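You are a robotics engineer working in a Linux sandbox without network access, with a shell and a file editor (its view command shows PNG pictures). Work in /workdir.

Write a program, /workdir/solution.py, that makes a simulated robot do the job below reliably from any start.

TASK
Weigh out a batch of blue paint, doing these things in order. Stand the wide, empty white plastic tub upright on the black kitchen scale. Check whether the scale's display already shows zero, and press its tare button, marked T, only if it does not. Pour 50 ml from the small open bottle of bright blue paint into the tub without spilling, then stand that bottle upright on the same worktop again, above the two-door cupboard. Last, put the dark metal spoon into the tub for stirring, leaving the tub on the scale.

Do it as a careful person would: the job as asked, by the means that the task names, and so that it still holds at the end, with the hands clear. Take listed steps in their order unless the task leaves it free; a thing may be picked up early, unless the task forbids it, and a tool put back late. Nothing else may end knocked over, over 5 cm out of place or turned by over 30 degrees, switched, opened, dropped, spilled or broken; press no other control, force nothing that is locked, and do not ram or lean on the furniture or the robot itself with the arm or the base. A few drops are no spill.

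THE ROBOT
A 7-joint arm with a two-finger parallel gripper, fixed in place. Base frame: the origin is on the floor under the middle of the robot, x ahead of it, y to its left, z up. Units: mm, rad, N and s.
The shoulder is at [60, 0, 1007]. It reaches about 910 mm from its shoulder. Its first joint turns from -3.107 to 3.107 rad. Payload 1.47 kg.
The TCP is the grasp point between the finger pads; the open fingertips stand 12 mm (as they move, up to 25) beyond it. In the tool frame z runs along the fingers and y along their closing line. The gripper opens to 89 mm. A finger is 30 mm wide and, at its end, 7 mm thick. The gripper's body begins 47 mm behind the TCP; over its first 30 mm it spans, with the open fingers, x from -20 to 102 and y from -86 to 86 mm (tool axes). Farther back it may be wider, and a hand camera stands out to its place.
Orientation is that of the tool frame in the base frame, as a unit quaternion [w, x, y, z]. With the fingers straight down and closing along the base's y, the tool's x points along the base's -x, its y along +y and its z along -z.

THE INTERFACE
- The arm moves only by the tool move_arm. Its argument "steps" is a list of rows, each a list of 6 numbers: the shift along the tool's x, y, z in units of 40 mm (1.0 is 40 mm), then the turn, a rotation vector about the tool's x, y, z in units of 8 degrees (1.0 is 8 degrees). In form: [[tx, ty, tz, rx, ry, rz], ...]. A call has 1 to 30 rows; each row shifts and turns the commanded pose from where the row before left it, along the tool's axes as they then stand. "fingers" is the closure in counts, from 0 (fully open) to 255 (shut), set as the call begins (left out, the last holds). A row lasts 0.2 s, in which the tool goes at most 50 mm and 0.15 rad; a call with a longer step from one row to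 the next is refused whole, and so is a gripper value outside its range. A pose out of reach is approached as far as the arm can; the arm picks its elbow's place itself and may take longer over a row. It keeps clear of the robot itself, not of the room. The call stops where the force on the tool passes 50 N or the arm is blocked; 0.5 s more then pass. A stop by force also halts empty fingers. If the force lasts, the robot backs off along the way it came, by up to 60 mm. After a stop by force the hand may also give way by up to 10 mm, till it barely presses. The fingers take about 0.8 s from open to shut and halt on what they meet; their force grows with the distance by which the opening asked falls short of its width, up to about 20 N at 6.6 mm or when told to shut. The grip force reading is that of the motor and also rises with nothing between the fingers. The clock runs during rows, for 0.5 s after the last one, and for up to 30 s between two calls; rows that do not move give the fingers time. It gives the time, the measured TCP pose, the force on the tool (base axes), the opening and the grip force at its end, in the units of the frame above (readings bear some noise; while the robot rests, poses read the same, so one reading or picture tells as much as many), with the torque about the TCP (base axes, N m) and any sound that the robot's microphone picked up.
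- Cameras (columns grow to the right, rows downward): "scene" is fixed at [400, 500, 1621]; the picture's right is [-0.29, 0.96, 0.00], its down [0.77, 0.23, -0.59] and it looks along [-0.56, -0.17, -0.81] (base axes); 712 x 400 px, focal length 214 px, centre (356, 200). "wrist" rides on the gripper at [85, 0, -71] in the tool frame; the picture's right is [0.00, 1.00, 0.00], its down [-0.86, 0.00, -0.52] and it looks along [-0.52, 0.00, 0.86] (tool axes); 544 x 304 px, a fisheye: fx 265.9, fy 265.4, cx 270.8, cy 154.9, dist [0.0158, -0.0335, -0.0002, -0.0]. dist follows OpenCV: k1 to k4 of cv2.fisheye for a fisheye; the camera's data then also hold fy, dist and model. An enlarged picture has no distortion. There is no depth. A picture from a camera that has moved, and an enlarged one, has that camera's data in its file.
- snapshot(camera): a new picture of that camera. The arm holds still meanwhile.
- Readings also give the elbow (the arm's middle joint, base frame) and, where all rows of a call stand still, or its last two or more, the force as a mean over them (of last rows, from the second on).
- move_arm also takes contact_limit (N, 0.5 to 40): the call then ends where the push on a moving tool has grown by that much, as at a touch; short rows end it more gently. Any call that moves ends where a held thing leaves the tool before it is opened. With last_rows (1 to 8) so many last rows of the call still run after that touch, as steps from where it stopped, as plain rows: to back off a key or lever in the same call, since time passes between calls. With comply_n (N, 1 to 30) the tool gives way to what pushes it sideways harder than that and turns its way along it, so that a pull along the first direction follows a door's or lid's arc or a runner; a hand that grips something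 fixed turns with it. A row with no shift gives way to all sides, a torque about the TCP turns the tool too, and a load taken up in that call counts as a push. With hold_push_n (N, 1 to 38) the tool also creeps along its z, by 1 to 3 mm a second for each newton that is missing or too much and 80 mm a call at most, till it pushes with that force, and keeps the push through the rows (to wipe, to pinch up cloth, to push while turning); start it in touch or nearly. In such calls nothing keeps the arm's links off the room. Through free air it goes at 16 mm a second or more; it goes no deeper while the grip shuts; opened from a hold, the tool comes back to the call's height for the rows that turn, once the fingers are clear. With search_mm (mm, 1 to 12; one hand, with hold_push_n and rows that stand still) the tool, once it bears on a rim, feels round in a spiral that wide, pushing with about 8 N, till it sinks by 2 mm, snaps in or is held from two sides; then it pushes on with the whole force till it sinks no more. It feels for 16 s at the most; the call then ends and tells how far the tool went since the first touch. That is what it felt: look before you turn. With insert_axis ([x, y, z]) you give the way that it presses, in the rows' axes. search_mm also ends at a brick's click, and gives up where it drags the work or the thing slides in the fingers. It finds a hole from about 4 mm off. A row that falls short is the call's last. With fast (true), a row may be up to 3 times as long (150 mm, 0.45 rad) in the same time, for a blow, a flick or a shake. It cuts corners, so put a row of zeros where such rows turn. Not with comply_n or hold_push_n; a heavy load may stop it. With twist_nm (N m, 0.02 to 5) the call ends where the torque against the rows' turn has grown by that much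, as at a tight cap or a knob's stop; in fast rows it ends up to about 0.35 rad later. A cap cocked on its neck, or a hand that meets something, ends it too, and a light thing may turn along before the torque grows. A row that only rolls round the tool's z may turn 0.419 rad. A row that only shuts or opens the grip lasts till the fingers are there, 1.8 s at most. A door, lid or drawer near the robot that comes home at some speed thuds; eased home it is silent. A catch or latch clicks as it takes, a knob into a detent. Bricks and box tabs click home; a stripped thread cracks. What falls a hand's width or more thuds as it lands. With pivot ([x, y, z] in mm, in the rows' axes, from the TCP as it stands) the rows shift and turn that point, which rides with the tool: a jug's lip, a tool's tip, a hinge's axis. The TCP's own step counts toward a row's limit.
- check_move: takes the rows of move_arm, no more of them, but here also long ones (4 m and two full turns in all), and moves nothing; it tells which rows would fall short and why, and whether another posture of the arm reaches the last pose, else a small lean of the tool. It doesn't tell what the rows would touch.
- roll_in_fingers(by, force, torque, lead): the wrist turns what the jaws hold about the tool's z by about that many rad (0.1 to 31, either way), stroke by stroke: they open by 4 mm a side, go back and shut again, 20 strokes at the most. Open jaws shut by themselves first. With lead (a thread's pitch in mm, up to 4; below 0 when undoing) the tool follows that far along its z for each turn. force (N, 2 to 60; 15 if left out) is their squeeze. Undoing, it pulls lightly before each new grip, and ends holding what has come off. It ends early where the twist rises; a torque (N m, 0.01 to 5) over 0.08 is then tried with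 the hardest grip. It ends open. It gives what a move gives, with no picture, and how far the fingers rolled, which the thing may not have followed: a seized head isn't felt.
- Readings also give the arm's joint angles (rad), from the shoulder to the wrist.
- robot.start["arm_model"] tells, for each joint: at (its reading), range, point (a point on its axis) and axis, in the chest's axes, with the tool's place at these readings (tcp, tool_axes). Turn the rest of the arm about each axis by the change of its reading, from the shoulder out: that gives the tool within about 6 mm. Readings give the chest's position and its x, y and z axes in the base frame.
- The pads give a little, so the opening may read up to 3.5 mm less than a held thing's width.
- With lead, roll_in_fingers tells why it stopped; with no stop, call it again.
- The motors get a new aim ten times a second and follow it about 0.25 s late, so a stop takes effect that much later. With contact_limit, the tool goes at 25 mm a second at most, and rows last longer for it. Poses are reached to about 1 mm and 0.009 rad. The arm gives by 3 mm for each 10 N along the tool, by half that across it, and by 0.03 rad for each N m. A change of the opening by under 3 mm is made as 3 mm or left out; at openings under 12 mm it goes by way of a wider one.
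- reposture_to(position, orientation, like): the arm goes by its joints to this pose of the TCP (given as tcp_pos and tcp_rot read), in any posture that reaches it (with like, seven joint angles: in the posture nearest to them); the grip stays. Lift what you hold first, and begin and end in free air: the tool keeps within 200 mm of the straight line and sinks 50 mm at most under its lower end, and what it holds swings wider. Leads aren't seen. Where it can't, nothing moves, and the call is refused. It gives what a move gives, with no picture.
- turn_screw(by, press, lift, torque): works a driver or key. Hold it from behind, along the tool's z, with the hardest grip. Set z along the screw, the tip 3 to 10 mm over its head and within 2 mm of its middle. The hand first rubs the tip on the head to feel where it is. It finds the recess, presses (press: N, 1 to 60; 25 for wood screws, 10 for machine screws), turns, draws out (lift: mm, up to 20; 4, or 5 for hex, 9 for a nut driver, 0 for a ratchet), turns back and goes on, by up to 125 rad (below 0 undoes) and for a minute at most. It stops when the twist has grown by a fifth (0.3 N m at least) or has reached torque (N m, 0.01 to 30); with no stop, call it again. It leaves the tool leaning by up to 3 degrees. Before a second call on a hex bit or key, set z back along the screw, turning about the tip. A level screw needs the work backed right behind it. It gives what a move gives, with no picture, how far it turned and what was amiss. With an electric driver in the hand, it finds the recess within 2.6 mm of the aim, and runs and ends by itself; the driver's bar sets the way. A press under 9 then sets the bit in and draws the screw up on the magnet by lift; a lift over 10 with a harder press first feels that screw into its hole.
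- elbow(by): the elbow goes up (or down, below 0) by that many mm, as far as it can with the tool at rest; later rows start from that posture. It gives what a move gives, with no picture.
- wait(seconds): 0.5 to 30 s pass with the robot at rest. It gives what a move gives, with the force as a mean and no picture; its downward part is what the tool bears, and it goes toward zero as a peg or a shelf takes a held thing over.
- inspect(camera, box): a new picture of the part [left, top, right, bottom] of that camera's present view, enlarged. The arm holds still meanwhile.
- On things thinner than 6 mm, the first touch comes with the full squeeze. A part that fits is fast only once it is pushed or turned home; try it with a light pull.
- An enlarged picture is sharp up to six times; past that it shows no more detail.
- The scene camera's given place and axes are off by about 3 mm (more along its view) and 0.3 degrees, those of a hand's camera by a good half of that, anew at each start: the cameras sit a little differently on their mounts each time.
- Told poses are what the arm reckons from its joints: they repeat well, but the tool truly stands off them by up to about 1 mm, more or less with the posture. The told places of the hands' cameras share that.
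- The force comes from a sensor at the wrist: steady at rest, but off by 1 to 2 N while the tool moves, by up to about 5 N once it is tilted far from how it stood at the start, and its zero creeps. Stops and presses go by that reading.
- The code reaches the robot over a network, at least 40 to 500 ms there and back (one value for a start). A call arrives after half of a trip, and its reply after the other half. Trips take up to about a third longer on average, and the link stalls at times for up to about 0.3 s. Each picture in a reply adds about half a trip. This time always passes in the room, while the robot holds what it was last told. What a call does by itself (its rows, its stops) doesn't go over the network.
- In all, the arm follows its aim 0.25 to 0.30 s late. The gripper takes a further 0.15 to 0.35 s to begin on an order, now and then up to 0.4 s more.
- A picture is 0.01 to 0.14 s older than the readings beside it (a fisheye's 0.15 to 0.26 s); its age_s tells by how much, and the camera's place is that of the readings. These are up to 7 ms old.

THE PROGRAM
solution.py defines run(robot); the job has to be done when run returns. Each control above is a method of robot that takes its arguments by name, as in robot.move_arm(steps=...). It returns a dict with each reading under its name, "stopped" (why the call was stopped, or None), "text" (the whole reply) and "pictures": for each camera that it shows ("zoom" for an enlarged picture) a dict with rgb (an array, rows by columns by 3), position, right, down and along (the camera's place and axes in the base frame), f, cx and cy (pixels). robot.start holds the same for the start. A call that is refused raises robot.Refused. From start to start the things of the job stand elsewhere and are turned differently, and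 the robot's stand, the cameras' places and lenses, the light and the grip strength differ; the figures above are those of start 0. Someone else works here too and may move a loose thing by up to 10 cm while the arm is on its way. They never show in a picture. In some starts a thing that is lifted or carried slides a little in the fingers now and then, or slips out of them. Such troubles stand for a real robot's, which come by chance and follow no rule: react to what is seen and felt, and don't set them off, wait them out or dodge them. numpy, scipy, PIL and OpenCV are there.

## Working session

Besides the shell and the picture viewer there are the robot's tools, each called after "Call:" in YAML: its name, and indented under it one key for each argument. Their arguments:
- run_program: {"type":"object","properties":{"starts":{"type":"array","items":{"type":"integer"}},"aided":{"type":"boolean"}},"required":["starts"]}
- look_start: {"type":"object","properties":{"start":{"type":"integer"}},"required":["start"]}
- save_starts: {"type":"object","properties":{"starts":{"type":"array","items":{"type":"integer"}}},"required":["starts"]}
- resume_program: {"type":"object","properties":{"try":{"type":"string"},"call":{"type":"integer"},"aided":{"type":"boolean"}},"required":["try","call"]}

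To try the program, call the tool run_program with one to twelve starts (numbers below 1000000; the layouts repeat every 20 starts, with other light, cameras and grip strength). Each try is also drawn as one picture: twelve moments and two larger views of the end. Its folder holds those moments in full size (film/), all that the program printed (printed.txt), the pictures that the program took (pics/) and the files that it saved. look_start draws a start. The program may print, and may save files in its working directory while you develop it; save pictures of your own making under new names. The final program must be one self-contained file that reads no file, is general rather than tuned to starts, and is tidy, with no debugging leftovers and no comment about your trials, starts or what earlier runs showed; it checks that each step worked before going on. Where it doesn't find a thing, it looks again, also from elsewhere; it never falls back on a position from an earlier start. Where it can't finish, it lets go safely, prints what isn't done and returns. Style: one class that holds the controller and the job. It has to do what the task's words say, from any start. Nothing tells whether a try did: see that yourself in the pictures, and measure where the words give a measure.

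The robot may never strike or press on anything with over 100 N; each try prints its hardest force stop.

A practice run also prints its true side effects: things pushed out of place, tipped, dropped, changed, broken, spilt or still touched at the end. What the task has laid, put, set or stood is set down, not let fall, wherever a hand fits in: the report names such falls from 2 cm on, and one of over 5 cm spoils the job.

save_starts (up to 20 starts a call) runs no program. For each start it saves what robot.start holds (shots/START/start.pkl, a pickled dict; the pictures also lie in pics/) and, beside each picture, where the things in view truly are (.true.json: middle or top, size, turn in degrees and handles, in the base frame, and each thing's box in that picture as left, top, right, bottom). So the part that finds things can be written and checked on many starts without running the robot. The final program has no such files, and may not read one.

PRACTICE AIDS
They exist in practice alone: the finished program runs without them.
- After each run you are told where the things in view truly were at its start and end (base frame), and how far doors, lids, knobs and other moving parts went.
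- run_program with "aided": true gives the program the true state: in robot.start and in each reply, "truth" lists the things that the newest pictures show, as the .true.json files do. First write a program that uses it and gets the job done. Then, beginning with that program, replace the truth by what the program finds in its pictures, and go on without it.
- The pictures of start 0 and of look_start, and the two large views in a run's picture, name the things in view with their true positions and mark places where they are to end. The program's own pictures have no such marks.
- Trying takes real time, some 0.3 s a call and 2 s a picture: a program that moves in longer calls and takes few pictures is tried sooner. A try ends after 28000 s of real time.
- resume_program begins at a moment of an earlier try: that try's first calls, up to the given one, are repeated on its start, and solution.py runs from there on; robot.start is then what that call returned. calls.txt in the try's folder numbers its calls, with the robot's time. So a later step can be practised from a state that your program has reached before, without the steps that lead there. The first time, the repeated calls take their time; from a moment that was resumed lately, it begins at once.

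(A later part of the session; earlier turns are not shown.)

```bash
cd /workdir && cat src/b_core.py
```

```text
class PaintJob:
    """The robot's controller, and the job that it does."""

    def __init__(self, robot):
        self.robot = robot
        self.note(robot.start)
        model = robot.start["arm_model"]
        axes = np.array(robot.start["chest axes"]).T
        chest = np.array(robot.start["chest position"])
        self.model_angles = np.array(model["at"])
        self.model_points = np.array(model["point"]) @ axes.T + chest
        self.model_axes = np.array(model["axis"]) @ axes.T
        self.model_axes /= np.linalg.norm(self.model_axes, axis=1, keepdims=True)
        self.model_tcp = axes @ model["tcp"] + chest
        self.model_tool = Rotation.from_matrix(axes @ np.array(model["tool_axes"]).T).as_matrix()
        self.shoulder = self.model_points[0]
        lens = robot.start["pictures"]["wrist"]
        self.lens = {key: lens[key] for key in ("f", "fy", "cx", "cy", "dist", "model") if key in lens}
        self.lens_size = lens["rgb"].shape[1::-1]
        self.lens_place = (np.array(lens["position"]) - self.p) @ self.R
        self.lens_axes = {key: np.array(lens[key]) @ self.R for key in ("right", "down", "along")}
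        self.first_azimuth = self.azimuth_of(self.p)
        self.tint = np.ones(3, np.float32)
        self.things = {}
        self.clutter = None
        self.load = None
        self.level = None
        self.done = []

    # ------------------------------------------------------------------ the arm

    def note(self, reply):
        """Keeps the readings of a reply."""
        self.p = np.array(reply["tcp_pos"], float)
        self.R = Rotation.from_quat(np.roll(reply["tcp_rot"], -1)).as_matrix()
        self.q = np.array(reply["joint angles"], float)
        self.opening = reply["opening"]
        self.time = reply["time"]
        return reply

    def azimuth_of(self, point):
        return bearing(point - self.shoulder)

    def forward(self, q):
        """For rows of joint angles: TCP, tool axes, and each joint's point and axis."""
        R = np.broadcast_to(np.eye(3), (len(q), 3, 3))
        shift = np.zeros((len(q), 3))
        points, axes = np.empty((2, len(q), 7, 3))
        for joint, (point, axis) in enumerate(zip(self.model_points, self.model_axes)):
            points[:, joint], axes[:, joint] = R @ point + shift, R @ axis
            angle = (q[:, joint] - self.model_angles[joint])[:, None, None]
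            cross = np.cross(np.eye(3), axis)
            R = R @ (np.eye(3) + np.sin(angle) * cross + (1 - np.cos(angle)) * (cross @ cross))
            shift = points[:, joint] - R @ point
        return R @ self.model_tcp + shift, R @ self.model_tool, points, axes

    def solve(self, q, p, R, rounds=3):
        """The joint angles nearest to q at the poses, and how far these are still missed."""
        lever = 300.0
        for _ in range(rounds):
            tcp, tool, points, axes = self.forward(q)
            error = np.c_[(p - tcp) / lever, turn_vector(R @ inverse(tool))]
            rates = np.concatenate([np.cross(axes, tcp[:, None] - points) / lever, axes], 2)
            pull = np.linalg.solve(inverse(rates) @ rates + 1e-3 * np.eye(6), error[..., None])
            q = q + (rates @ pull)[..., 0]
        return q, np.linalg.norm(error, axis=1) * lever

    def rehearse(self, p, R, q=None):
        """Joint angles along paths (path, pose, ...), and each path's least room in the joints."""
        q = np.array(np.broadcast_to(self.q if q is None else q, (len(p), 7)))
        low = np.minimum(JOINTS_LOW, q - 0.02)
        high = np.maximum(JOINTS_HIGH, q + 0.02)
        joints = np.zeros(p.shape[:2] + (7,))
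        room = np.full(len(p), 0.4)
        for i in range(p.shape[1]):
            alive = np.flatnonzero(room > 0)
            if len(alive):
                new, missed = self.solve(q[alive], p[alive, i], R[alive, i])
                lost = (missed > 2) | (np.abs(new - q[alive]).max(1) > 0.5)
                spare = np.minimum(new - low[alive], high[alive] - new).min(1)
                room[alive] = np.where(lost, -1, np.minimum(room[alive], spare))
                q[alive] = new
            joints[:, i] = q
        return joints, room

    def path(self, *poses, winding=0):
        """Paths of short steps through poses, each of which may be a batch of choices.

        They curve round the shoulder, and turn about the vertical by the short way,
        or by the long way in the legs where winding is set.
        """
        count = max(len(np.reshape(part, (-1,) + tail)) for pose in poses
                    for part, tail in zip(pose, ((3,), (3, 3))))
        poses = [(np.broadcast_to(p, (count, 3)), np.broadcast_to(R, (count, 3, 3))) for p, R in poses]
        winding = np.broadcast_to(winding, (count, len(poses) - 1))
        places, axes = [poses[0][0][:, None]], [poses[0][1][:, None]]
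        for leg, ((p0, R0), (p1, R1)) in enumerate(zip(poses, poses[1:])):
            change = R1 @ inverse(R0)
            quaternion = Rotation.from_matrix(change).as_quat()
            yaw = wrap(2 * np.arctan2(quaternion[:, 2], quaternion[:, 3]))
            swing = turn_vector(turn(UP, -yaw) @ change)
            yaw = yaw - winding[:, leg] * 2 * np.pi * np.sign(yaw)
            length = np.linalg.norm(p1 - p0, axis=1)
            steps = max(length.max() / 22, (np.abs(yaw) + np.linalg.norm(swing, axis=1)).max() / 0.16)
            t = np.linspace(0, 1, int(steps) + 2)[1:]
            line = p0[:, None] + (p1 - p0)[:, None] * t[:, None]
            r0, r1 = (np.linalg.norm((p - self.shoulder)[:, :2], axis=1)[:, None] for p in (p0, p1))
            a0, a1 = self.azimuth_of(p0)[:, None], self.azimuth_of(p1)[:, None]
            arc = self.shoulder + unit(a0 + wrap(a1 - a0) * t) * (r0 + (r1 - r0) * t)[..., None]
            line[..., :2] = np.where((length > 150)[:, None, None], arc[..., :2], line[..., :2])
            places.append(line)
            axes.append(turn(UP, yaw[:, None] * t) @ turn(swing[:, None], t) @ R0[:, None])
        return np.concatenate(places, 1), np.concatenate(axes, 1)

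    # ------------------------------------------------------------------ keeping clear

    @staticmethod
    def fingertip(opening):
        """How far the fingertips stand beyond the TCP."""
        return 23.5 - 11.5 * (opening / FULL_OPENING) ** 2

    @staticmethod
    def counts(opening):
        return int(np.clip(round(255 * (1 - opening / FULL_OPENING)), 0, 255))

    def finger_boxes(self, opening):
        """Pads, knuckles and outer links as (low corner, high corner) in the tool's axes."""
        tip, y = self.fingertip(opening), opening / 2
        one = np.array([[(-15, y, tip - 38), (15, y + 9, tip)],
                        [(-13, y - 4, -47), (13, y + 19, tip - 36)],
                        [(-8, y, -80), (8, y + 41, -40)]])
        return np.concatenate([one, one * [1, -1, 1]])

    @staticmethod
    def box_points(boxes, spacing=24):
        points = []
        for low, high in np.asarray(boxes, float):
            sides = [np.linspace(a, b, int(abs(b - a) / spacing) + 2) for a, b in zip(low, high)]
            points += list(itertools.product(*sides))
        return np.array(points)

    def hand_points(self, opening, fingers=True):
        body = [[(-21, -46, -62), (21, 46, -47)], [(-29, -55, -108), (29, 55, -85)],
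                [(-38, -52, -150), (38, 52, -130)], [(-58, -18, -118), (-40, 18, -78)],
                [(68, -18, -92), (102, 18, -54)], [(40, -7, -120), (60, 7, -97)]]
        moving = self.finger_boxes(opening)
        return self.box_points(np.concatenate([body, moving if fingers else moving[[2, 5]]]))

    @staticmethod
    def beside_or_above(sideways, above):
        """The distance from an upright thing, given those from its outline and its top."""
        outside = np.hypot(np.maximum(sideways, 0), np.maximum(above, 0))
        return outside + np.minimum(np.maximum(sideways, above), 0)

    def distance(self, points, skip=()):
        """How far points are from the worktop and what stands on it, bar the skipped things."""
        height = points[..., 2] - WORKTOP_Z
        nearest = np.full(height.shape, 200.0) if "worktop" in skip else np.minimum(height, 200.0)
        for name, (place, yaw) in self.things.items():
            if name in skip or name == "spoon":
                continue
            x, y, z = (points[..., i] - place[i] for i in range(3))
            if name == "scale":
                u = x * np.cos(yaw) + y * np.sin(yaw) - SCALE_MIDDLE[0]
                v = y * np.cos(yaw) - x * np.sin(yaw) - SCALE_MIDDLE[1]
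                sideways, top = np.maximum(np.abs(u) - SCALE_HALF[0], np.abs(v) - SCALE_HALF[1]), 0
            elif name == "tub":
                radius = TUB_FOOT + (TUB_RIM + 1 - TUB_FOOT) * np.clip(z / TUB_HEIGHT, 0, 1)
                sideways, top = np.hypot(x, y) - radius, TUB_HEIGHT
            else:
                sideways, top = np.hypot(x, y) - BOTTLE_BODY, BOTTLE_HEIGHT
            nearest = np.minimum(nearest, self.beside_or_above(sideways, z - top))
        if self.clutter is not None:
            for top, gaps in self.clutter["gaps"]:
                nearest = np.minimum(nearest, self.beside_or_above(self.on_map(gaps, points), height - top))
        return nearest

    def on_map(self, layer, points):
        """The values of a layer of the worktop's map at points."""
        cell = np.rint((points[..., :2] - self.clutter["corner"]) / self.clutter["pitch"]).astype(int)
        return layer[cell[..., 1].clip(0, len(layer) - 1), cell[..., 0].clip(0, layer.shape[1] - 1)]

    def clearance(self, p, R, points, skip=()):
        """For each path, the least distance of points that ride with the tool."""
        return np.array([self.distance(points @ inverse(axes) + places[:, None], skip).min()
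                         for places, axes in zip(p, R)])

    def arm_clearance(self, joints):
        """For each path, the least distance of wrist, forearm and elbow."""
        tcp, tool, points, axes = self.forward(joints.reshape(-1, 7))
        elbow, wrist = points[:, 3], points[:, 5]
        balls = [(tcp - tool[..., 2] * back, 50) for back in (170, 210, 250)]
        balls += [(wrist + axes[:, 5] * side, 50) for side in (-55, 0, 55)]
        balls += [(wrist + (elbow - wrist) * t, 70) for t in np.linspace(0.25, 1, 5)]
        gaps = np.min([self.distance(centres) - radius for centres, radius in balls], 0)
        return gaps.reshape(joints.shape[:2]).min(1)

    def least_gap(self, p, R, joints, which, points, skip):
        """For some of the paths, the least clearance of the points and of the arm."""
        gap = np.full(len(p), -100.0)
        if which.any():
            gap[which] = np.minimum(self.clearance(p[which], R[which], points, skip),
                                    self.arm_clearance(joints[which]))
        return gap

    def moving_points(self, opening=None):
        """The hand and what it holds, in the tool's axes."""
        hand = self.hand_points(self.opening if opening is None else opening)
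        return hand if self.load is None else np.concatenate([hand, self.load["points"]])

    def route(self, p, R, skip=(), like=None, margin=25.0):
        """A clear path to a pose, ending in a posture like the given one, or None.

        Ways that rise, swerve or turn the long way round are tried beside the direct one.
        """
        p0, R0, points = self.p, self.R, self.moving_points()
        ends = min(self.clearance(a[None, None], b[None, None], points, skip)[0] for a, b in ((p0, R0), (p, R)))
        wanted = min(margin, max(ends - 3, 2.0))
        inward = -unit(self.azimuth_of((p0 + p) / 2))
        for rises, swerves in (([0, 40], [0, 60]), ([0, 40, 90, 140, 200, 260], [-110, -55, 0, 60, 120, 190])):
            rise, swerve, long_way = combinations(rises, swerves, [0, 1])
            top = np.maximum(min(p0[2], p[2]) + rise, max(p0[2], p[2]))
            above0, above1 = (a + UP * np.minimum(top - a[2], rise)[:, None] for a in (p0, p))
            winding = np.outer(long_way, [0, 1, 0])
            places, axes = self.path((p0, R0), (above0, R0), (above1, R), (p, R), winding=winding)
            run = np.linalg.norm(np.diff(places[..., :2], axis=1, prepend=places[:, :1, :2]), axis=2).cumsum(1)
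            bulge = np.sin(np.pi * run / np.maximum(run[:, -1:], 1)) * np.minimum(run[:, -1:] / 150, 1)
            places = places + inward * (swerve[:, None] * bulge)[..., None]
            joints, room = self.rehearse(places, axes)
            if like is not None:
                room[np.abs(joints[:, -1] - like).max(1) > 1.5] = -1
            gap = self.least_gap(places, axes, joints, room > 0, points, skip)
            cost = rise + 0.6 * np.abs(swerve) + 30 * long_way - 250 * room - 2 * np.minimum(gap, 45)
            if self.load is not None:
                cost = cost + 400 * (self.on_map(self.clutter["inset"], places) < 0).mean(1)
            for i in np.argsort(cost):
                if room[i] > 0 and gap[i] >= wanted:
                    return places[i], axes[i]
        return None

    def rank(self, poses, cost, points, skip=(), start=None, least=2.0):
        """Orders choices of a sequence of poses by cost, clearance and room in the joints.

        Gives (cost, choice, joint angles at its first pose, at its last) for those that can be done.
        """
        p0, R0, q0 = start or (self.p, self.R, self.q)
        choice = np.tile(np.flatnonzero(np.isfinite(cost)), 2)
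        if not len(choice):
            return []
        long_way = np.arange(len(choice)) >= len(choice) / 2
        poses = [(p[choice], R[choice]) for p, R in poses]
        joints, room = self.rehearse(*self.path((p0, R0), poses[0], winding=long_way[:, None]), q0)
        alive = room > 0
        if not alive.any():
            return []
        choice, long_way, first = choice[alive], long_way[alive], joints[alive, -1]
        poses = [(p[alive], R[alive]) for p, R in poses]
        joints, room = self.rehearse(*self.path(poses[0], *poses), first)
        p, R = (np.stack(part, 1) for part in zip(*poses))
        gap = self.least_gap(p, R, joints[:, ::3], room > 0, points, skip)
        total = cost[choice] + 10 * long_way + 8 / (room.clip(0) + 0.05) + 1500 / (gap.clip(0, 60) + 8)
        return [(total[i], choice[i], first[i], joints[i, -1]) for i in np.argsort(total)
                if room[i] > 0 and gap[i] >= least]

    # ------------------------------------------------------------------ moving

    def rows(self, places, axes, speed, spin):
        """Rows of move_arm from the present pose along a path, at mm and rad a row."""
        places = np.concatenate([[self.p], np.reshape(places, (-1, 3))])
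        axes = np.concatenate([[self.R], np.reshape(axes, (-1, 3, 3))])
        shifts, turns = np.diff(places, axis=0), turn_vector(inverse(axes[:-1]) @ axes[1:])
        lasts = np.maximum(np.linalg.norm(shifts, axis=1) / speed, np.linalg.norm(turns, axis=1) / spin)
        ends = np.r_[0, np.cumsum(lasts + 1e-9)]
        count = int(np.ceil(ends[-1]))
        pace = np.ones(count) if count < 4 else np.r_[0.35, 0.7, np.ones(count - 2), 0.7, 0.35]
        times = np.r_[0, np.cumsum(pace)] * ends[-1] / pace.sum()
        leg = np.clip(np.searchsorted(ends, times, "right") - 1, 0, len(lasts) - 1)
        part = np.clip((times - ends[leg]) / np.diff(ends)[leg], 0, 1)
        p, R = places[leg] + shifts[leg] * part[:, None], axes[leg] @ turn(turns[leg], part)
        return np.c_[apply(inverse(R[:-1]), np.diff(p, axis=0)) / 40,
                     turn_vector(inverse(R[:-1]) @ R[1:]) / (8 * DEG)].tolist()

    def follow(self, places, axes, speed=32.0, spin=0.11, **options):
        """Moves along a path, and checks that its end was reached."""
        rows = self.rows(places, axes, speed, spin) + [[0.0] * 6]
        for first in range(0, len(rows), 30):
            reply = self.note(self.robot.move_arm(steps=rows[first:first + 30], **options))
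            if reply["stopped"]:
                raise RuntimeError("the arm was stopped: " + str(reply["stopped"]))
        missed = np.linalg.norm(self.p - np.reshape(places, (-1, 3))[-1])
        twisted = np.linalg.norm(turn_vector(self.R.T @ np.reshape(axes, (-1, 3, 3))[-1]))
        if missed > 8 or twisted > 4 * DEG:
            raise RuntimeError("the arm fell short of its aim")

    def go(self, p, R, skip=(), margin=25.0, **options):
        """Moves to a pose by a clear way."""
        way = self.route(p, R, skip, margin=margin)
        if way is None:
            raise RuntimeError("there is no clear way for the arm")
        self.follow(*way, **options)

    def go_to_best(self, ranking, pose, margin=25.0, **options):
        """Moves to the first pose of the best ranked choice that has a clear way, and gives that choice."""
        for _, choice, posture, _ in ranking[:8]:
            way = self.route(pose[0][choice], pose[1][choice], like=posture, margin=margin)
            if way and self.feasible(*way):
                self.follow(*way, **options)
                return choice
        raise RuntimeError("there is no clear way for the arm")

    def shift(self, vector, **options):
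        self.follow(self.p + vector, self.R, **options)

    def feasible(self, places, axes):
        """Whether the robot itself expects to follow a path."""
        picks = np.unique(np.linspace(0, len(places) - 1, 29).round().astype(int))
        p, R = np.concatenate([[self.p], places[picks]]), np.concatenate([[self.R], axes[picks]])
        rows = np.c_[apply(inverse(R[:-1]), np.diff(p, axis=0)) / 40,
                     turn_vector(inverse(R[:-1]) @ R[1:]) / (8 * DEG)]
        return "would fall short" not in self.robot.check_move(steps=rows.tolist())["text"]

    def touch(self, vector, force, speed=3.0, **options):
        """Moves slowly by a vector until something is felt; gives the reply if it was."""
        rows = self.rows(self.p + vector, self.R, max(speed, np.linalg.norm(vector) / 27), 0.1)
        reply = self.note(self.robot.move_arm(steps=rows, contact_limit=force, **options))
        return reply if reply["stopped"] else None

    def set_fingers(self, opening):
        self.note(self.robot.move_arm(steps=[[0.0] * 6] * 6, fingers=self.counts(opening)))

    def rest(self, seconds=0.5):
        self.note(self.robot.wait(seconds=seconds))

    def station(self, azimuth):
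        """A pose high over the worktop, with the camera looking down on it."""
        place = self.shoulder + unit(np.float64(azimuth)) * 380
        place[2] = WORKTOP_Z + 360
        return place, tool_axes(azimuth, 46 * DEG)

    def go_to_station(self, azimuth):
        """Brings the empty hand to a station, with the elbow straight up if it has room."""
        if self.p[2] < WORKTOP_Z + 300:
            here = self.azimuth_of(self.p)
            ways = (self.route(*self.station(here + side * DEG)) for side in (0, 25, -25))
            way = next((way for way in ways if way), None)
            if way:
                self.follow(*way)
            else:
                self.shift(UP * (WORKTOP_Z + 300 - self.p[2]) - unit(here) * 60)
        p, R = self.station(azimuth)
        q, _ = self.solve(np.array([[wrap(azimuth), -0.8, 0, 2.25, 0, 0.95, 0]]), p, R, rounds=12)
        pose = {"position": p.tolist(), "orientation": np.roll(Rotation.from_matrix(R).as_quat(), 1).tolist()}
        try:
            reply = self.robot.reposture_to(**pose, like=q[0].tolist())
        except self.robot.Refused:
            reply = self.robot.reposture_to(**pose)
        if self.note(reply)["stopped"]:
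            raise RuntimeError("the arm was stopped: " + str(reply["stopped"]))
```

```bash
cd /workdir && cat src/c_vision.py
```

```text
    # ------------------------------------------------------------------ pictures

    @staticmethod
    def project(view, points):
        """The pixels at which points show in a view."""
        rays = points - view["position"]
        x, y, z = (rays @ view[key] for key in ("right", "down", "along"))
        if view.get("model") == "fisheye":
            off = np.hypot(x, y) + 1e-9
            angle = np.minimum(np.arctan2(off, z), 1.4)
            gain = angle * np.polyval(np.r_[view["dist"][::-1], 1], angle ** 2) / off
        else:
            gain = 1 / np.maximum(z, 1e-3)
        return np.stack([view["cx"] - 0.5 + view["f"] * gain * x,
                         view["cy"] - 0.5 + view.get("fy", view["f"]) * gain * y], -1)

    def sample(self, view, image, points):
        """An image of a view, read off at a grid of points."""
        pixels = self.project(view, points).clip(-1e4, 1e4).astype(np.float32)
        return cv2.remap(np.asarray(image, np.float32), pixels, None, cv2.INTER_LINEAR)

    def silhouette(self, view, size, bodies):
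        """The mask of convex bodies, each given by points, in a view."""
        mask = np.zeros(size[::-1], np.uint8)
        for points in bodies:
            pixels = self.project(view, points).clip(-2e4, 2e4).round().astype(np.int32)
            cv2.fillConvexPoly(mask, cv2.convexHull(pixels), 1)
        return mask

    def camera_at(self, p, R):
        """The hand camera's data with the tool at a pose."""
        axes = {key: R @ axis for key, axis in self.lens_axes.items()}
        return dict(self.lens, position=p + R @ self.lens_place, **axes)

    def open_view(self, view, size, p, R, opening, bodies=()):
        """The part of a hand camera's view that the fingers and some bodies leave free."""
        fingers = [self.box_points([box], 100) @ R.T + p for box in self.finger_boxes(opening)]
        hidden = cv2.dilate(self.silhouette(view, size, fingers + list(bodies)), np.ones((9, 9), np.uint8))
        if view.get("model") == "fisheye":
            rows, columns = np.indices(hidden.shape)
            hidden[np.hypot(columns - size[0] / 2, rows - size[1] / 2) > 0.49 * size[0]] = 1
        return 1 - hidden

    def prepare(self, picture):
        view = {key: np.asarray(value) if isinstance(value, list) else value for key, value in picture.items()}
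        view["size"] = view["rgb"].shape[1::-1]
        view["free"] = self.open_view(view, view["size"], self.p, self.R, self.opening)
        view["grey"] = view["rgb"].astype(np.float32).mean(2)
        return view

    def look(self):
        self.rest()
        return self.prepare(self.robot.snapshot(camera="wrist")["pictures"]["wrist"])

    def look_closely(self, point, radius, settle=True):
        """An enlarged picture of the ball round a point, or None if that is out of view."""
        camera = self.camera_at(self.p, self.R)
        pixel = self.project(camera, point)
        half = max(radius * camera["f"] / np.linalg.norm(point - camera["position"]), 30)
        box = np.clip([pixel - half, pixel + half], 0, self.lens_size).round().astype(int)
        if np.any(box[1] - box[0] < half):
            return None
        if settle:
            self.rest()
        return self.prepare(self.robot.inspect(camera="wrist", box=box.ravel().tolist())["pictures"]["zoom"])

    @staticmethod
    def grid(middle, z, half, pitch, yaw=0.0):
        """Points of a level square; its columns run along yaw."""
        steps = np.arange(-round(half / pitch), round(half / pitch) + 1) * pitch
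        columns, rows = np.meshgrid(steps, steps)
        return ([middle[0], middle[1], z] + columns[..., None] * unit(yaw)
                + rows[..., None] * unit(yaw + np.pi / 2))

    @staticmethod
    def rings(place, axes, profile, count=24):
        """Points on a round thing, given as (radius, height) pairs along its z axis."""
        around = unit(np.linspace(0, 2 * np.pi, count, endpoint=False))
        return np.concatenate([around * radius + UP * height for radius, height in profile]) @ axes.T + place

    def tub_points(self, place):
        return self.rings(place, np.eye(3), [(TUB_FOOT, 0), (55, 60), (TUB_RIM + 1, TUB_HEIGHT)])

    def bottle_points(self, place, axes=np.eye(3)):
        profile = [(BOTTLE_BODY, z) for z in np.linspace(0, BOTTLE_SHOULDER, 6)]
        return self.rings(place, axes, profile + [(BOTTLE_NECK, 104), (BOTTLE_NECK, BOTTLE_HEIGHT)], 12)

    def on_scale(self, spot, scale=None):
        place, yaw = scale or self.things["scale"]
        spot = np.asarray(spot, float)
        return place + spot[..., :1] * unit(yaw) + spot[..., 1:] * unit(yaw + np.pi / 2)

    def scale_points(self, place):
        corners = self.box_points([[np.subtract(SCALE_MIDDLE, SCALE_HALF), np.add(SCALE_MIDDLE, SCALE_HALF)]], 45)
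        top = self.on_scale(corners, (place, self.things["scale"][1]))
        return np.concatenate([top, top - UP * SCALE_HEIGHT])

    def mosaic(self, views, images, points, share=0.5, masks=None):
        """Lays images of views over a grid: a quantile of their values, and how many views saw each point."""
        layers = np.array([self.sample(view, image, points) for view, image in zip(views, images)])
        masks = masks or [view["free"] for view in views]
        seen = np.array([self.sample(view, mask, points) > 0.99 for view, mask in zip(views, masks)])
        count = seen.sum(0)
        ordered = np.sort(np.where(seen, layers, np.inf), 0)
        rank = (np.maximum(count - 1, 0) * share).round().astype(int)
        return np.where(count > 0, np.take_along_axis(ordered, rank[None], 0)[0], 0), count

    def unhidden(self, view, names):
        """The part of a view that is hidden neither by the hand nor by the named things."""
        shapes = {"tub": self.tub_points, "bottle": self.bottle_points, "scale": self.scale_points}
        bodies = [shapes[name](self.things[name][0]) for name in names if name in self.things]
        return view["free"] & (1 - cv2.dilate(self.silhouette(view, view["size"], bodies), np.ones((7, 7), np.uint8)))

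    @staticmethod
    def match(image, seen, points, pattern, reach, yaws):
        """Where a pattern correlates best with an image over a grid: (score, place, yaw).

        pattern(u, v) gives its values and their weights, within reach of its origin.
        """
        pitch = np.linalg.norm(points[0, 1] - points[0, 0])
        steps = np.arange(-round(reach / pitch), round(reach / pitch) + 1) * pitch
        x, y = np.meshgrid(steps, steps)
        seen = seen.astype(np.float32)
        image = (image - np.median(image[seen > 0]) if seen.any() else image).astype(np.float32) * seen
        best = (-1.0, None, None)
        for yaw in yaws:
            value, weight = pattern(x * np.cos(yaw) + y * np.sin(yaw), y * np.cos(yaw) - x * np.sin(yaw))
            weight = weight / weight.sum()

            def total(a, b):
                return cv2.filter2D(a, -1, b.astype(np.float32), borderType=cv2.BORDER_CONSTANT)

            cover = np.maximum(total(seen, weight), 1e-3)
            mean_i, mean_p = total(image, weight) / cover, total(seen, weight * value) / cover
            spread_i = np.maximum(total(image ** 2, weight) / cover - mean_i ** 2, 0) + 0.01
            spread_p = np.maximum(total(seen, weight * value ** 2) / cover - mean_p ** 2, 0) + 0.01
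            score = (total(image, weight * value) / cover - mean_i * mean_p) / np.sqrt(spread_i * spread_p)
            score = score * np.minimum(cover / 0.85, 1)
            at = np.unravel_index(score.argmax(), score.shape)
            if score[at] > best[0]:
                best = (float(score[at]), points[at].copy(), wrap(yaw))
        return best

    # ------------------------------------------------------------------ finding the things

    def find_tub(self, views, middle, half, floor):
        """The tub standing at a height, found by its round rim: (score, place, yaw)."""
        for pitch, width in ((2.5, 2.5), (1.0, 1.6)):
            points = self.grid(middle, floor + TUB_HEIGHT, half + 75, pitch)
            offsets = self.grid([0, 0], 0, 70, pitch)
            ring = np.exp(-0.5 * ((np.linalg.norm(offsets, axis=2) - TUB_RIM + 0.5) / width) ** 2)
            ring, twice = (ring / ring.sum()).astype(np.float32), (2 * bearing(offsets)).astype(np.float32)
            fields = np.zeros((3,) + points.shape[:2], np.float32)
            for view in views:
                seen = cv2.erode(self.sample(view, view["free"], points), np.ones((5, 5), np.uint8)) > 0.99
                gy, gx = np.gradient(blur(self.sample(view, np.log(view["grey"] + 10), points), 0.8) / pitch)
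                strength = gx ** 2 + gy ** 2 + 0.015 ** 2
                fields += np.array([(gx ** 2 - gy ** 2) / strength, 2 * gx * gy / strength, seen]) * seen
            along, across, cover = (cv2.filter2D(field, -1, kernel, borderType=cv2.BORDER_CONSTANT) for field, kernel
                                    in zip(fields, (ring * np.cos(twice), ring * np.sin(twice), ring)))
            score = (along + across) / np.maximum(cover, 0.6 * len(views))
            at = np.unravel_index(score.argmax(), score.shape)
            middle, half = points[at], 8
        return float(score[at]), middle - UP * TUB_HEIGHT, 0.0

    @staticmethod
    def scale_pattern(u, v):
        """The scale's front: a light display and a T on black, and the light worktop round it."""
        def within(middle, half):
            return np.clip(0.5 - np.maximum(np.abs(u - middle[0]) - half[0], np.abs(v - middle[1]) - half[1]) / 2, 0, 1)

        v = v + DISPLAY_MIDDLE[1]
        display, body = within(DISPLAY_MIDDLE, DISPLAY_HALF), within(SCALE_MIDDLE, SCALE_HALF)
        text = within(DISPLAY_MIDDLE, (22, 10))
        light = display + 1 - body + 0.6 * within(BUTTON_MIDDLE, (2, 4))
        near = within(DISPLAY_MIDDLE, np.add(DISPLAY_HALF, 8))
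        return light, within((0, -100), (100, 42)) * (1 + 5 * near) * (1 - 0.8 * text)

    def find_scale(self, views, middle, half, yaws):
        """The scale, with its display near a point: (score, middle of its pan, yaw)."""
        images = [np.log(view["grey"] + 10) for view in views]
        masks = [self.unhidden(view, ["tub", "bottle"]) for view in views]
        for pitch in (4.0, 1.0):
            points = self.grid(middle, WORKTOP_Z + SCALE_HEIGHT, half + 110, pitch)
            image, count = self.mosaic(views, images, points, 0.3, masks)
            score, middle, yaw = self.match(image, count > 0, points, self.scale_pattern, 110, yaws)
            half, yaws = 8, yaw + np.arange(-6, 7) * DEG
        return score, self.on_scale(np.negative(DISPLAY_MIDDLE), (middle, yaw)), yaw

    def blueness(self, view):
        red, green, blue = np.moveaxis(blur(view["rgb"], 0.7) / self.tint, 2, 0)
        return np.clip(np.minimum(blue - red, 1.5 * (green - red)) / (blue + red + 12) / 0.3, 0, 1)

    def paint_outline(self, view, mask, point):
        """The extent of the blue patch round a point, as (directions, reaches in px), where it is unhidden."""
        blue = cv2.morphologyEx(((self.blueness(view) > 0.6) & (mask > 0)).astype(np.uint8),
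                                cv2.MORPH_OPEN, np.ones((3, 3), np.uint8))
        around = self.silhouette(view, view["size"], [self.rings(point, np.eye(3), [(20, -30), (20, 30)])])
        labels, _ = ndimage.label(blue)
        pixels = np.argwhere(np.isin(labels, labels[(around > 0) & (blue > 0)]))[:, ::-1]
        if len(pixels) < 40:
            return np.zeros((0, 2)), np.zeros(0)
        directions = unit(np.linspace(0, 2 * np.pi, 32, endpoint=False))[:, :2]
        tips = pixels[(pixels @ directions.T).argmax(0)]
        inner = cv2.erode(mask, np.ones((7, 7), np.uint8), borderValue=0)[tips[:, 1], tips[:, 0]] > 0
        return directions[inner], (tips * directions).sum(1)[inner] + 0.5

    def find_bottle(self, views, middle, half):
        """The bottle, found by the upright column of paint in it: (score, place, the paint's level)."""
        masks = [self.unhidden(view, ["tub"]) for view in views]
        points = self.grid(middle, WORKTOP_Z, half, 4.0)
        votes, cover = np.zeros((2,) + points.shape[:2])
        for view, mask in zip(views, masks):
            blue = self.blueness(view)
            for z in (10, 30, 50):
                seen = self.sample(view, mask, points + UP * z)
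                votes += seen * self.sample(view, blue, points + UP * z)
                cover += seen
        score = blur(votes / np.maximum(cover, 1.2 * len(views)), 3)
        at = np.unravel_index(score.argmax(), score.shape)
        outlines = [self.paint_outline(view, mask, points[at] + UP * 40) for view, mask in zip(views, masks)]
        if sum(len(reaches) for _, reaches in outlines) < 16:
            return 0.0, points[at], 0.0

        def misfit(guess):
            radius = BOTTLE_BODY - BOTTLE_WALL
            column = self.rings([guess[0], guess[1], WORKTOP_Z], np.eye(3), [(radius, 2), (radius, guess[2])], 48)
            return np.concatenate([((self.project(view, column) @ directions.T).max(0) - reaches)
                                   * np.linalg.norm(column.mean(0) - view["position"]) / view["f"]
                                   for view, (directions, reaches) in zip(views, outlines)])

        fit = optimize.least_squares(misfit, [*points[at][:2], 70], loss="cauchy", f_scale=1.5)
        agrees = np.mean(np.abs(fit.fun) < 4) if 25 < fit.x[2] < BOTTLE_HEIGHT else 0
        return float(min(score[at], agrees)), np.array([*fit.x[:2], WORKTOP_Z]), fit.x[2]

    @staticmethod
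    def spoon_pattern(u, v):
        """The spoon's outline from above, with a margin of worktop."""
        bowl = (np.hypot((u - SPOON_BOWL_MIDDLE) / SPOON_BOWL_HALF[0], v / SPOON_BOWL_HALF[1]) - 1) * SPOON_BOWL_HALF[1]
        width = np.interp(u, [-16, 0, 66, SPOON_HALF], [3.2, 2.2, 6.6, 3.5])
        handle = np.maximum(np.abs(v) - width, np.abs(u - 30) - SPOON_HALF + 30)
        weight = np.where(bowl < 2, 1.0, 3.0 * (handle < 8) + 1.0 * (bowl < 10))
        return np.clip(0.5 - np.minimum(bowl, handle) / 3, 0, 1), weight

    def metal(self, view):
        """How much darker or browner than the worktop round it each pixel is."""
        rgb = blur(view["rgb"], 0.7) / self.tint
        grey = rgb.mean(2)
        size = int(100 * view["f"] / (view["position"][2] - WORKTOP_Z) / 4) | 1
        small = cv2.resize(grey, None, fx=0.25, fy=0.25, interpolation=cv2.INTER_AREA)
        ground = cv2.resize(ndimage.percentile_filter(small, 70, size=min(size, 61)), view["size"])
        brown = (rgb[..., 0] - rgb[..., 2]) / (rgb[..., 0] + rgb[..., 2] + 10)
        return np.clip(np.maximum((1 - grey / (ground + 1) - 0.2) / 0.45, (brown - 0.04) / 0.16), 0, 1)

    def find_spoon(self, views, middle, half):
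        """The spoon lying on the worktop: (score, its middle, yaw of its handle)."""
        images = [self.metal(view) for view in views]
        masks = [self.unhidden(view, ["tub", "bottle"]) for view in views]
        yaws = np.arange(0, 360, 6) * DEG
        for pitch in (3.2, 1.0):
            points = self.grid(middle, WORKTOP_Z + 7, half + 90, pitch)
            image, count = self.mosaic(views, images, points, 0.5, masks)
            seen = (count > 0) & (self.on_map(self.clutter["inset"], points) > 3)
            score, middle, yaw = self.match(image, seen, points, self.spoon_pattern, 90, yaws)
            half, yaws = 8, yaw + np.arange(-5, 6) * DEG
        return score, middle - UP * 7, yaw

    # ------------------------------------------------------------------ the display

    def display_margin(self, p, R, opening, bodies=()):
        """For poses of the tool, by how many px the hand camera has the display in plain view.

        The bodies ride with the tool.
        """
        camera = self.camera_at(np.zeros(3), np.eye(3))
        free = self.open_view(camera, self.lens_size, np.zeros(3), np.eye(3), opening, bodies)
        inside = ndimage.distance_transform_edt(np.pad(free, 1))[1:-1, 1:-1] - ndimage.distance_transform_edt(1 - free)
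        spots = self.on_scale(np.c_[tuple(combinations([-30, -12, 6, 20], [-11, 11]))] + DISPLAY_MIDDLE)
        pixels = self.project(camera, (spots - p[:, None]) @ R)
        cells = np.clip(pixels, 0, np.subtract(self.lens_size, 1)).round().astype(int)
        margin = inside[cells[..., 1], cells[..., 0]] - np.abs(pixels - cells).max(2)
        rays = (p + R @ self.lens_place)[:, None] - spots
        if "tub" in self.things:
            at_rim = spots + rays * (TUB_HEIGHT / rays[..., 2:]).clip(0, 1)
            beside = np.linalg.norm((at_rim - self.things["tub"][0])[..., :2], axis=2) - TUB_RIM - 3
            margin = np.minimum(margin, 2 * beside)
        slant = np.arccos(rays[..., 2] / np.linalg.norm(rays, axis=2)) / DEG
        return np.minimum(margin, 2 * (58 - slant)).min(1)

    @classmethod
    def display_pattern(cls, u, v):
        light, weight = cls.scale_pattern(u, v)
        return light, weight * (np.abs(u) < DISPLAY_HALF[0] + 6) * (np.abs(v) < DISPLAY_HALF[1] + 6)

    def read_display(self, view):
        """The grams that the display shows in an enlarged picture, or None if they are not plain."""
        place, yaw = self.things["scale"]
        grey = blur(view["grey"], 0.3 * view["f"] / np.linalg.norm(self.on_scale(DISPLAY_MIDDLE) - view["position"]))
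        points = self.grid(self.on_scale(DISPLAY_MIDDLE), place[2], 46, 0.5)
        seen = self.sample(view, view["free"], points) > 0.99
        score, middle, yaw = self.match(self.sample(view, grey, points), seen, points, self.display_pattern, 41,
                                        yaw + np.array([-2, 0, 2]) * DEG)
        if score < 0.4:
            return None
        figures = np.array([[" .:+#".index(mark) for mark in row] for row in FIGURES], np.float32)
        figures = np.hsplit(cv2.resize(figures, None, fx=2, fy=2), 10)
        height, width = figures[0].shape
        columns, rows = np.meshgrid(np.arange(3 * width + 4) - 1.5 * width - 1.5, height / 2 + 1.5 - np.arange(height + 4))
        spots = np.stack([columns, rows], -1) * FIGURE_PITCH / width + FIGURE_MIDDLE
        face = self.sample(view, grey, self.on_scale(spots, (middle, yaw)))
        ink = 1 - face / (cv2.morphologyEx(blur(face, 0.7), cv2.MORPH_CLOSE, np.ones((21, 21))) + 1)
        self.last_ink = face, ink
        misfits = []
        for grams in range(200):
            text = np.hstack([figures[int(figure)] for figure in str(grams)])
            text = np.pad(text, ((0, 0), ((3 * width - text.shape[1]) // 2, 0)))
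            misfits.append(1 - cv2.matchTemplate(ink[:, :text.shape[1] + 4], text, cv2.TM_CCOEFF_NORMED).max())
        best, second = np.argsort(misfits)[:2]
        self.last_fit = (best, misfits[best], second, misfits[second])
        return int(best) if misfits[best] < min(0.15, misfits[second] / 1.25) else None

    # ------------------------------------------------------------------ the survey

    def bare_worktop(self, views, points):
        """For each pair of neighbouring views, how well both show the same speckle over a grid; -1 if unseen."""
        speckle, seen = [], []
        for view in views:
            image = self.sample(view, np.log(view["grey"] + 10), points)
            detail = blur(image, 0.7) - blur(image, 2.2)
            speckle.append(detail / np.sqrt(blur(detail ** 2, 1.6) + 0.003 ** 2))
            seen.append(cv2.erode(self.sample(view, view["free"], points), np.ones((15, 15), np.uint8)) > 0.99)
        power = [np.maximum(blur(a * a, 3.5), 0.4) for a in speckle]
        return np.array([np.where(seen[i] & seen[i + 1],
                                  blur(speckle[i] * speckle[i + 1], 3.5) / np.sqrt(power[i] * power[i + 1]), -1)
                         for i in range(len(views) - 1)])

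    def map_worktop(self, views, points, pairs):
        """Outlines the worktop, and takes its grey as the measure of the camera's tint."""
        bare = cv2.morphologyEx((np.sort(pairs, 0)[-2] > 0.55).astype(np.uint8), cv2.MORPH_OPEN, np.ones((15, 15)))
        labels, count = ndimage.label(bare)
        if not count:
            return False
        bare = labels == np.bincount(labels.ravel())[1:].argmax() + 1
        outline = cv2.convexHull(np.argwhere(bare)[:, ::-1].astype(np.int32))
        worktop = cv2.fillConvexPoly(np.zeros(bare.shape, np.uint8), outline, 1)
        inset = ndimage.distance_transform_edt(worktop) - ndimage.distance_transform_edt(1 - worktop)
        pitch = np.linalg.norm(points[0, 1] - points[0, 0])
        self.clutter = {"corner": points[0, 0, :2], "pitch": pitch, "inset": inset * pitch - 8, "gaps": []}
        colours = np.concatenate([self.sample(view, view["rgb"], points)[bare & (pair > 0.55)]
                                  for view, pair in zip(views, pairs)])
        self.tint = np.median(colours / (colours.mean(1, keepdims=True) + 1), 0).astype(np.float32)
        return True

    def map_clutter(self, views, points, pairs):
        """Maps what else stands on the worktop: tall things hide it from all views, low ones darken it."""
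        unseen = -np.ones_like(pairs[:1])
        bare = np.maximum(np.r_[unseen, pairs], np.r_[pairs, unseen])
        masks = [self.unhidden(view, ["tub", "bottle", "scale"]) for view in views]
        votes, cover = np.zeros((2,) + points.shape[:2])
        for view, mask, agreement in zip(views, masks, bare):
            seen = ((agreement > -1) * self.sample(view, mask, points)).astype(np.float32)
            hidden = (np.clip((0.7 - agreement) / 0.3, 0, 1) * seen).astype(np.float32)
            eye = view["position"] - UP * WORKTOP_Z
            for z in range(25, 110, 15):
                behind = eye[:2] + (points[..., :2] - eye[:2]) * eye[2] / (eye[2] - z)
                cells = ((behind - self.clutter["corner"]) / self.clutter["pitch"]).astype(np.float32)
                votes += cv2.remap(hidden, cells, None, cv2.INTER_LINEAR)
                cover += cv2.remap(seen, cells, None, cv2.INTER_LINEAR)
        inset = self.clutter["inset"]
        tall = (blur(votes / (cover + 1), 1.5) > 0.64) & (inset > 15)
        dark, count = self.mosaic(views, [self.metal(view) for view in views], points + UP * 15, 0.4, masks)
        spoon, yaw = self.things.get("spoon", (self.shoulder, 0.0))
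        along = np.clip((points - spoon) @ unit(yaw), -SPOON_HALF + 15, SPOON_HALF - 15)
        beside_spoon = np.linalg.norm((points - spoon - along[..., None] * unit(yaw))[..., :2], axis=2) < 32
        low = (dark > 0.7) & (count > 1) & (inset > 15) & ~beside_spoon
        unknown = (inset < -120) & (np.linalg.norm((points - self.shoulder)[..., :2], axis=2) > 560)
        for top, taken in ((LOW_CLUTTER, low), (TALL_CLUTTER, tall | unknown)):
            taken = ndimage.binary_opening(taken, iterations=5)
            if taken.any():
                gaps = ndimage.distance_transform_edt(~taken) - ndimage.distance_transform_edt(taken)
                self.clutter["gaps"].append((top, gaps * self.clutter["pitch"] - 5))

    def study(self, views, wanted):
        """Maps the worktop from a sweep of views and finds the wanted things on it."""
        middle = self.shoulder + unit(self.azimuth_of(views[len(views) // 2]["position"])) * 430
        points = self.grid(middle, WORKTOP_Z, 640, 2.0)
        pairs = self.bare_worktop(views, points)
        for name in wanted:
            self.things.pop(name, None)
        if self.map_worktop(views, points, pairs):
            for name in wanted:
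                self.find(name, views, middle, 430)
            self.map_clutter(views, points, pairs)

    def find(self, name, views, middle, half):
        """Looks for a thing round a point in some views, and notes its place if it is there."""
        if name == "tub":
            finds = [self.find_tub(views, middle, half, WORKTOP_Z + floor) for floor in (0, SCALE_HEIGHT)]
            score, place, yaw = max(finds, key=lambda find: find[0])
        elif name == "scale":
            known = self.things.get("scale")
            yaws = np.arange(0, 360, 8) * DEG if known is None else known[1] + np.arange(-30, 31, 5) * DEG
            score, place, yaw = self.find_scale(views, self.on_scale(DISPLAY_MIDDLE) if known else middle, half, yaws)
        elif name == "bottle":
            (score, place, level), yaw = self.find_bottle(views, middle, half), 0.0
            self.level = level if score > SURE[name] else self.level
        else:
            score, place, yaw = self.find_spoon(views, middle, half)
        self.last_score = score
        if score > SURE[name]:
            self.things[name] = (place, yaw)
        return score > SURE[name]

    def survey(self, wanted):
        """Sweeps the camera along the worktop, farther and farther until the wanted things lie well inside the sweep."""
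        start = self.azimuth_of(self.p)
        views, ends, limits = {}, [-2, 2], [-13, 13]
        while True:
            steps = [wrap(self.azimuth_of(place) - start) / SURVEY_STEP for place, _ in self.things.values()]
            ends = [max(min([ends[0]] + [round(step - 1.4) for step in steps]), limits[0]),
                    min(max([ends[1]] + [round(step + 1.4) for step in steps]), limits[1])]
            if ends[0] in views and ends[1] in views:
                break
            for side, run in enumerate((range(0, ends[0] - 1, -1), range(1, ends[1] + 1))):
                for step in (step for step in run if step not in views):
                    try:
                        self.go_to_station(start + step * SURVEY_STEP)
                    except self.robot.Refused:
                        limits[side] = step + (1, -1)[side]
                        break
                    views[step] = self.look()
            if len(views) < 3:
                raise RuntimeError("the camera cannot be brought over the worktop")
            self.study([views[step] for step in sorted(views)], wanted)
            if any(name not in self.things for name in wanted):
                ends = [ends[0] - 3, ends[1] + 3]
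        for name in wanted:
            if name not in self.things:
                raise RuntimeError(f"the {name} is nowhere to be seen")
```

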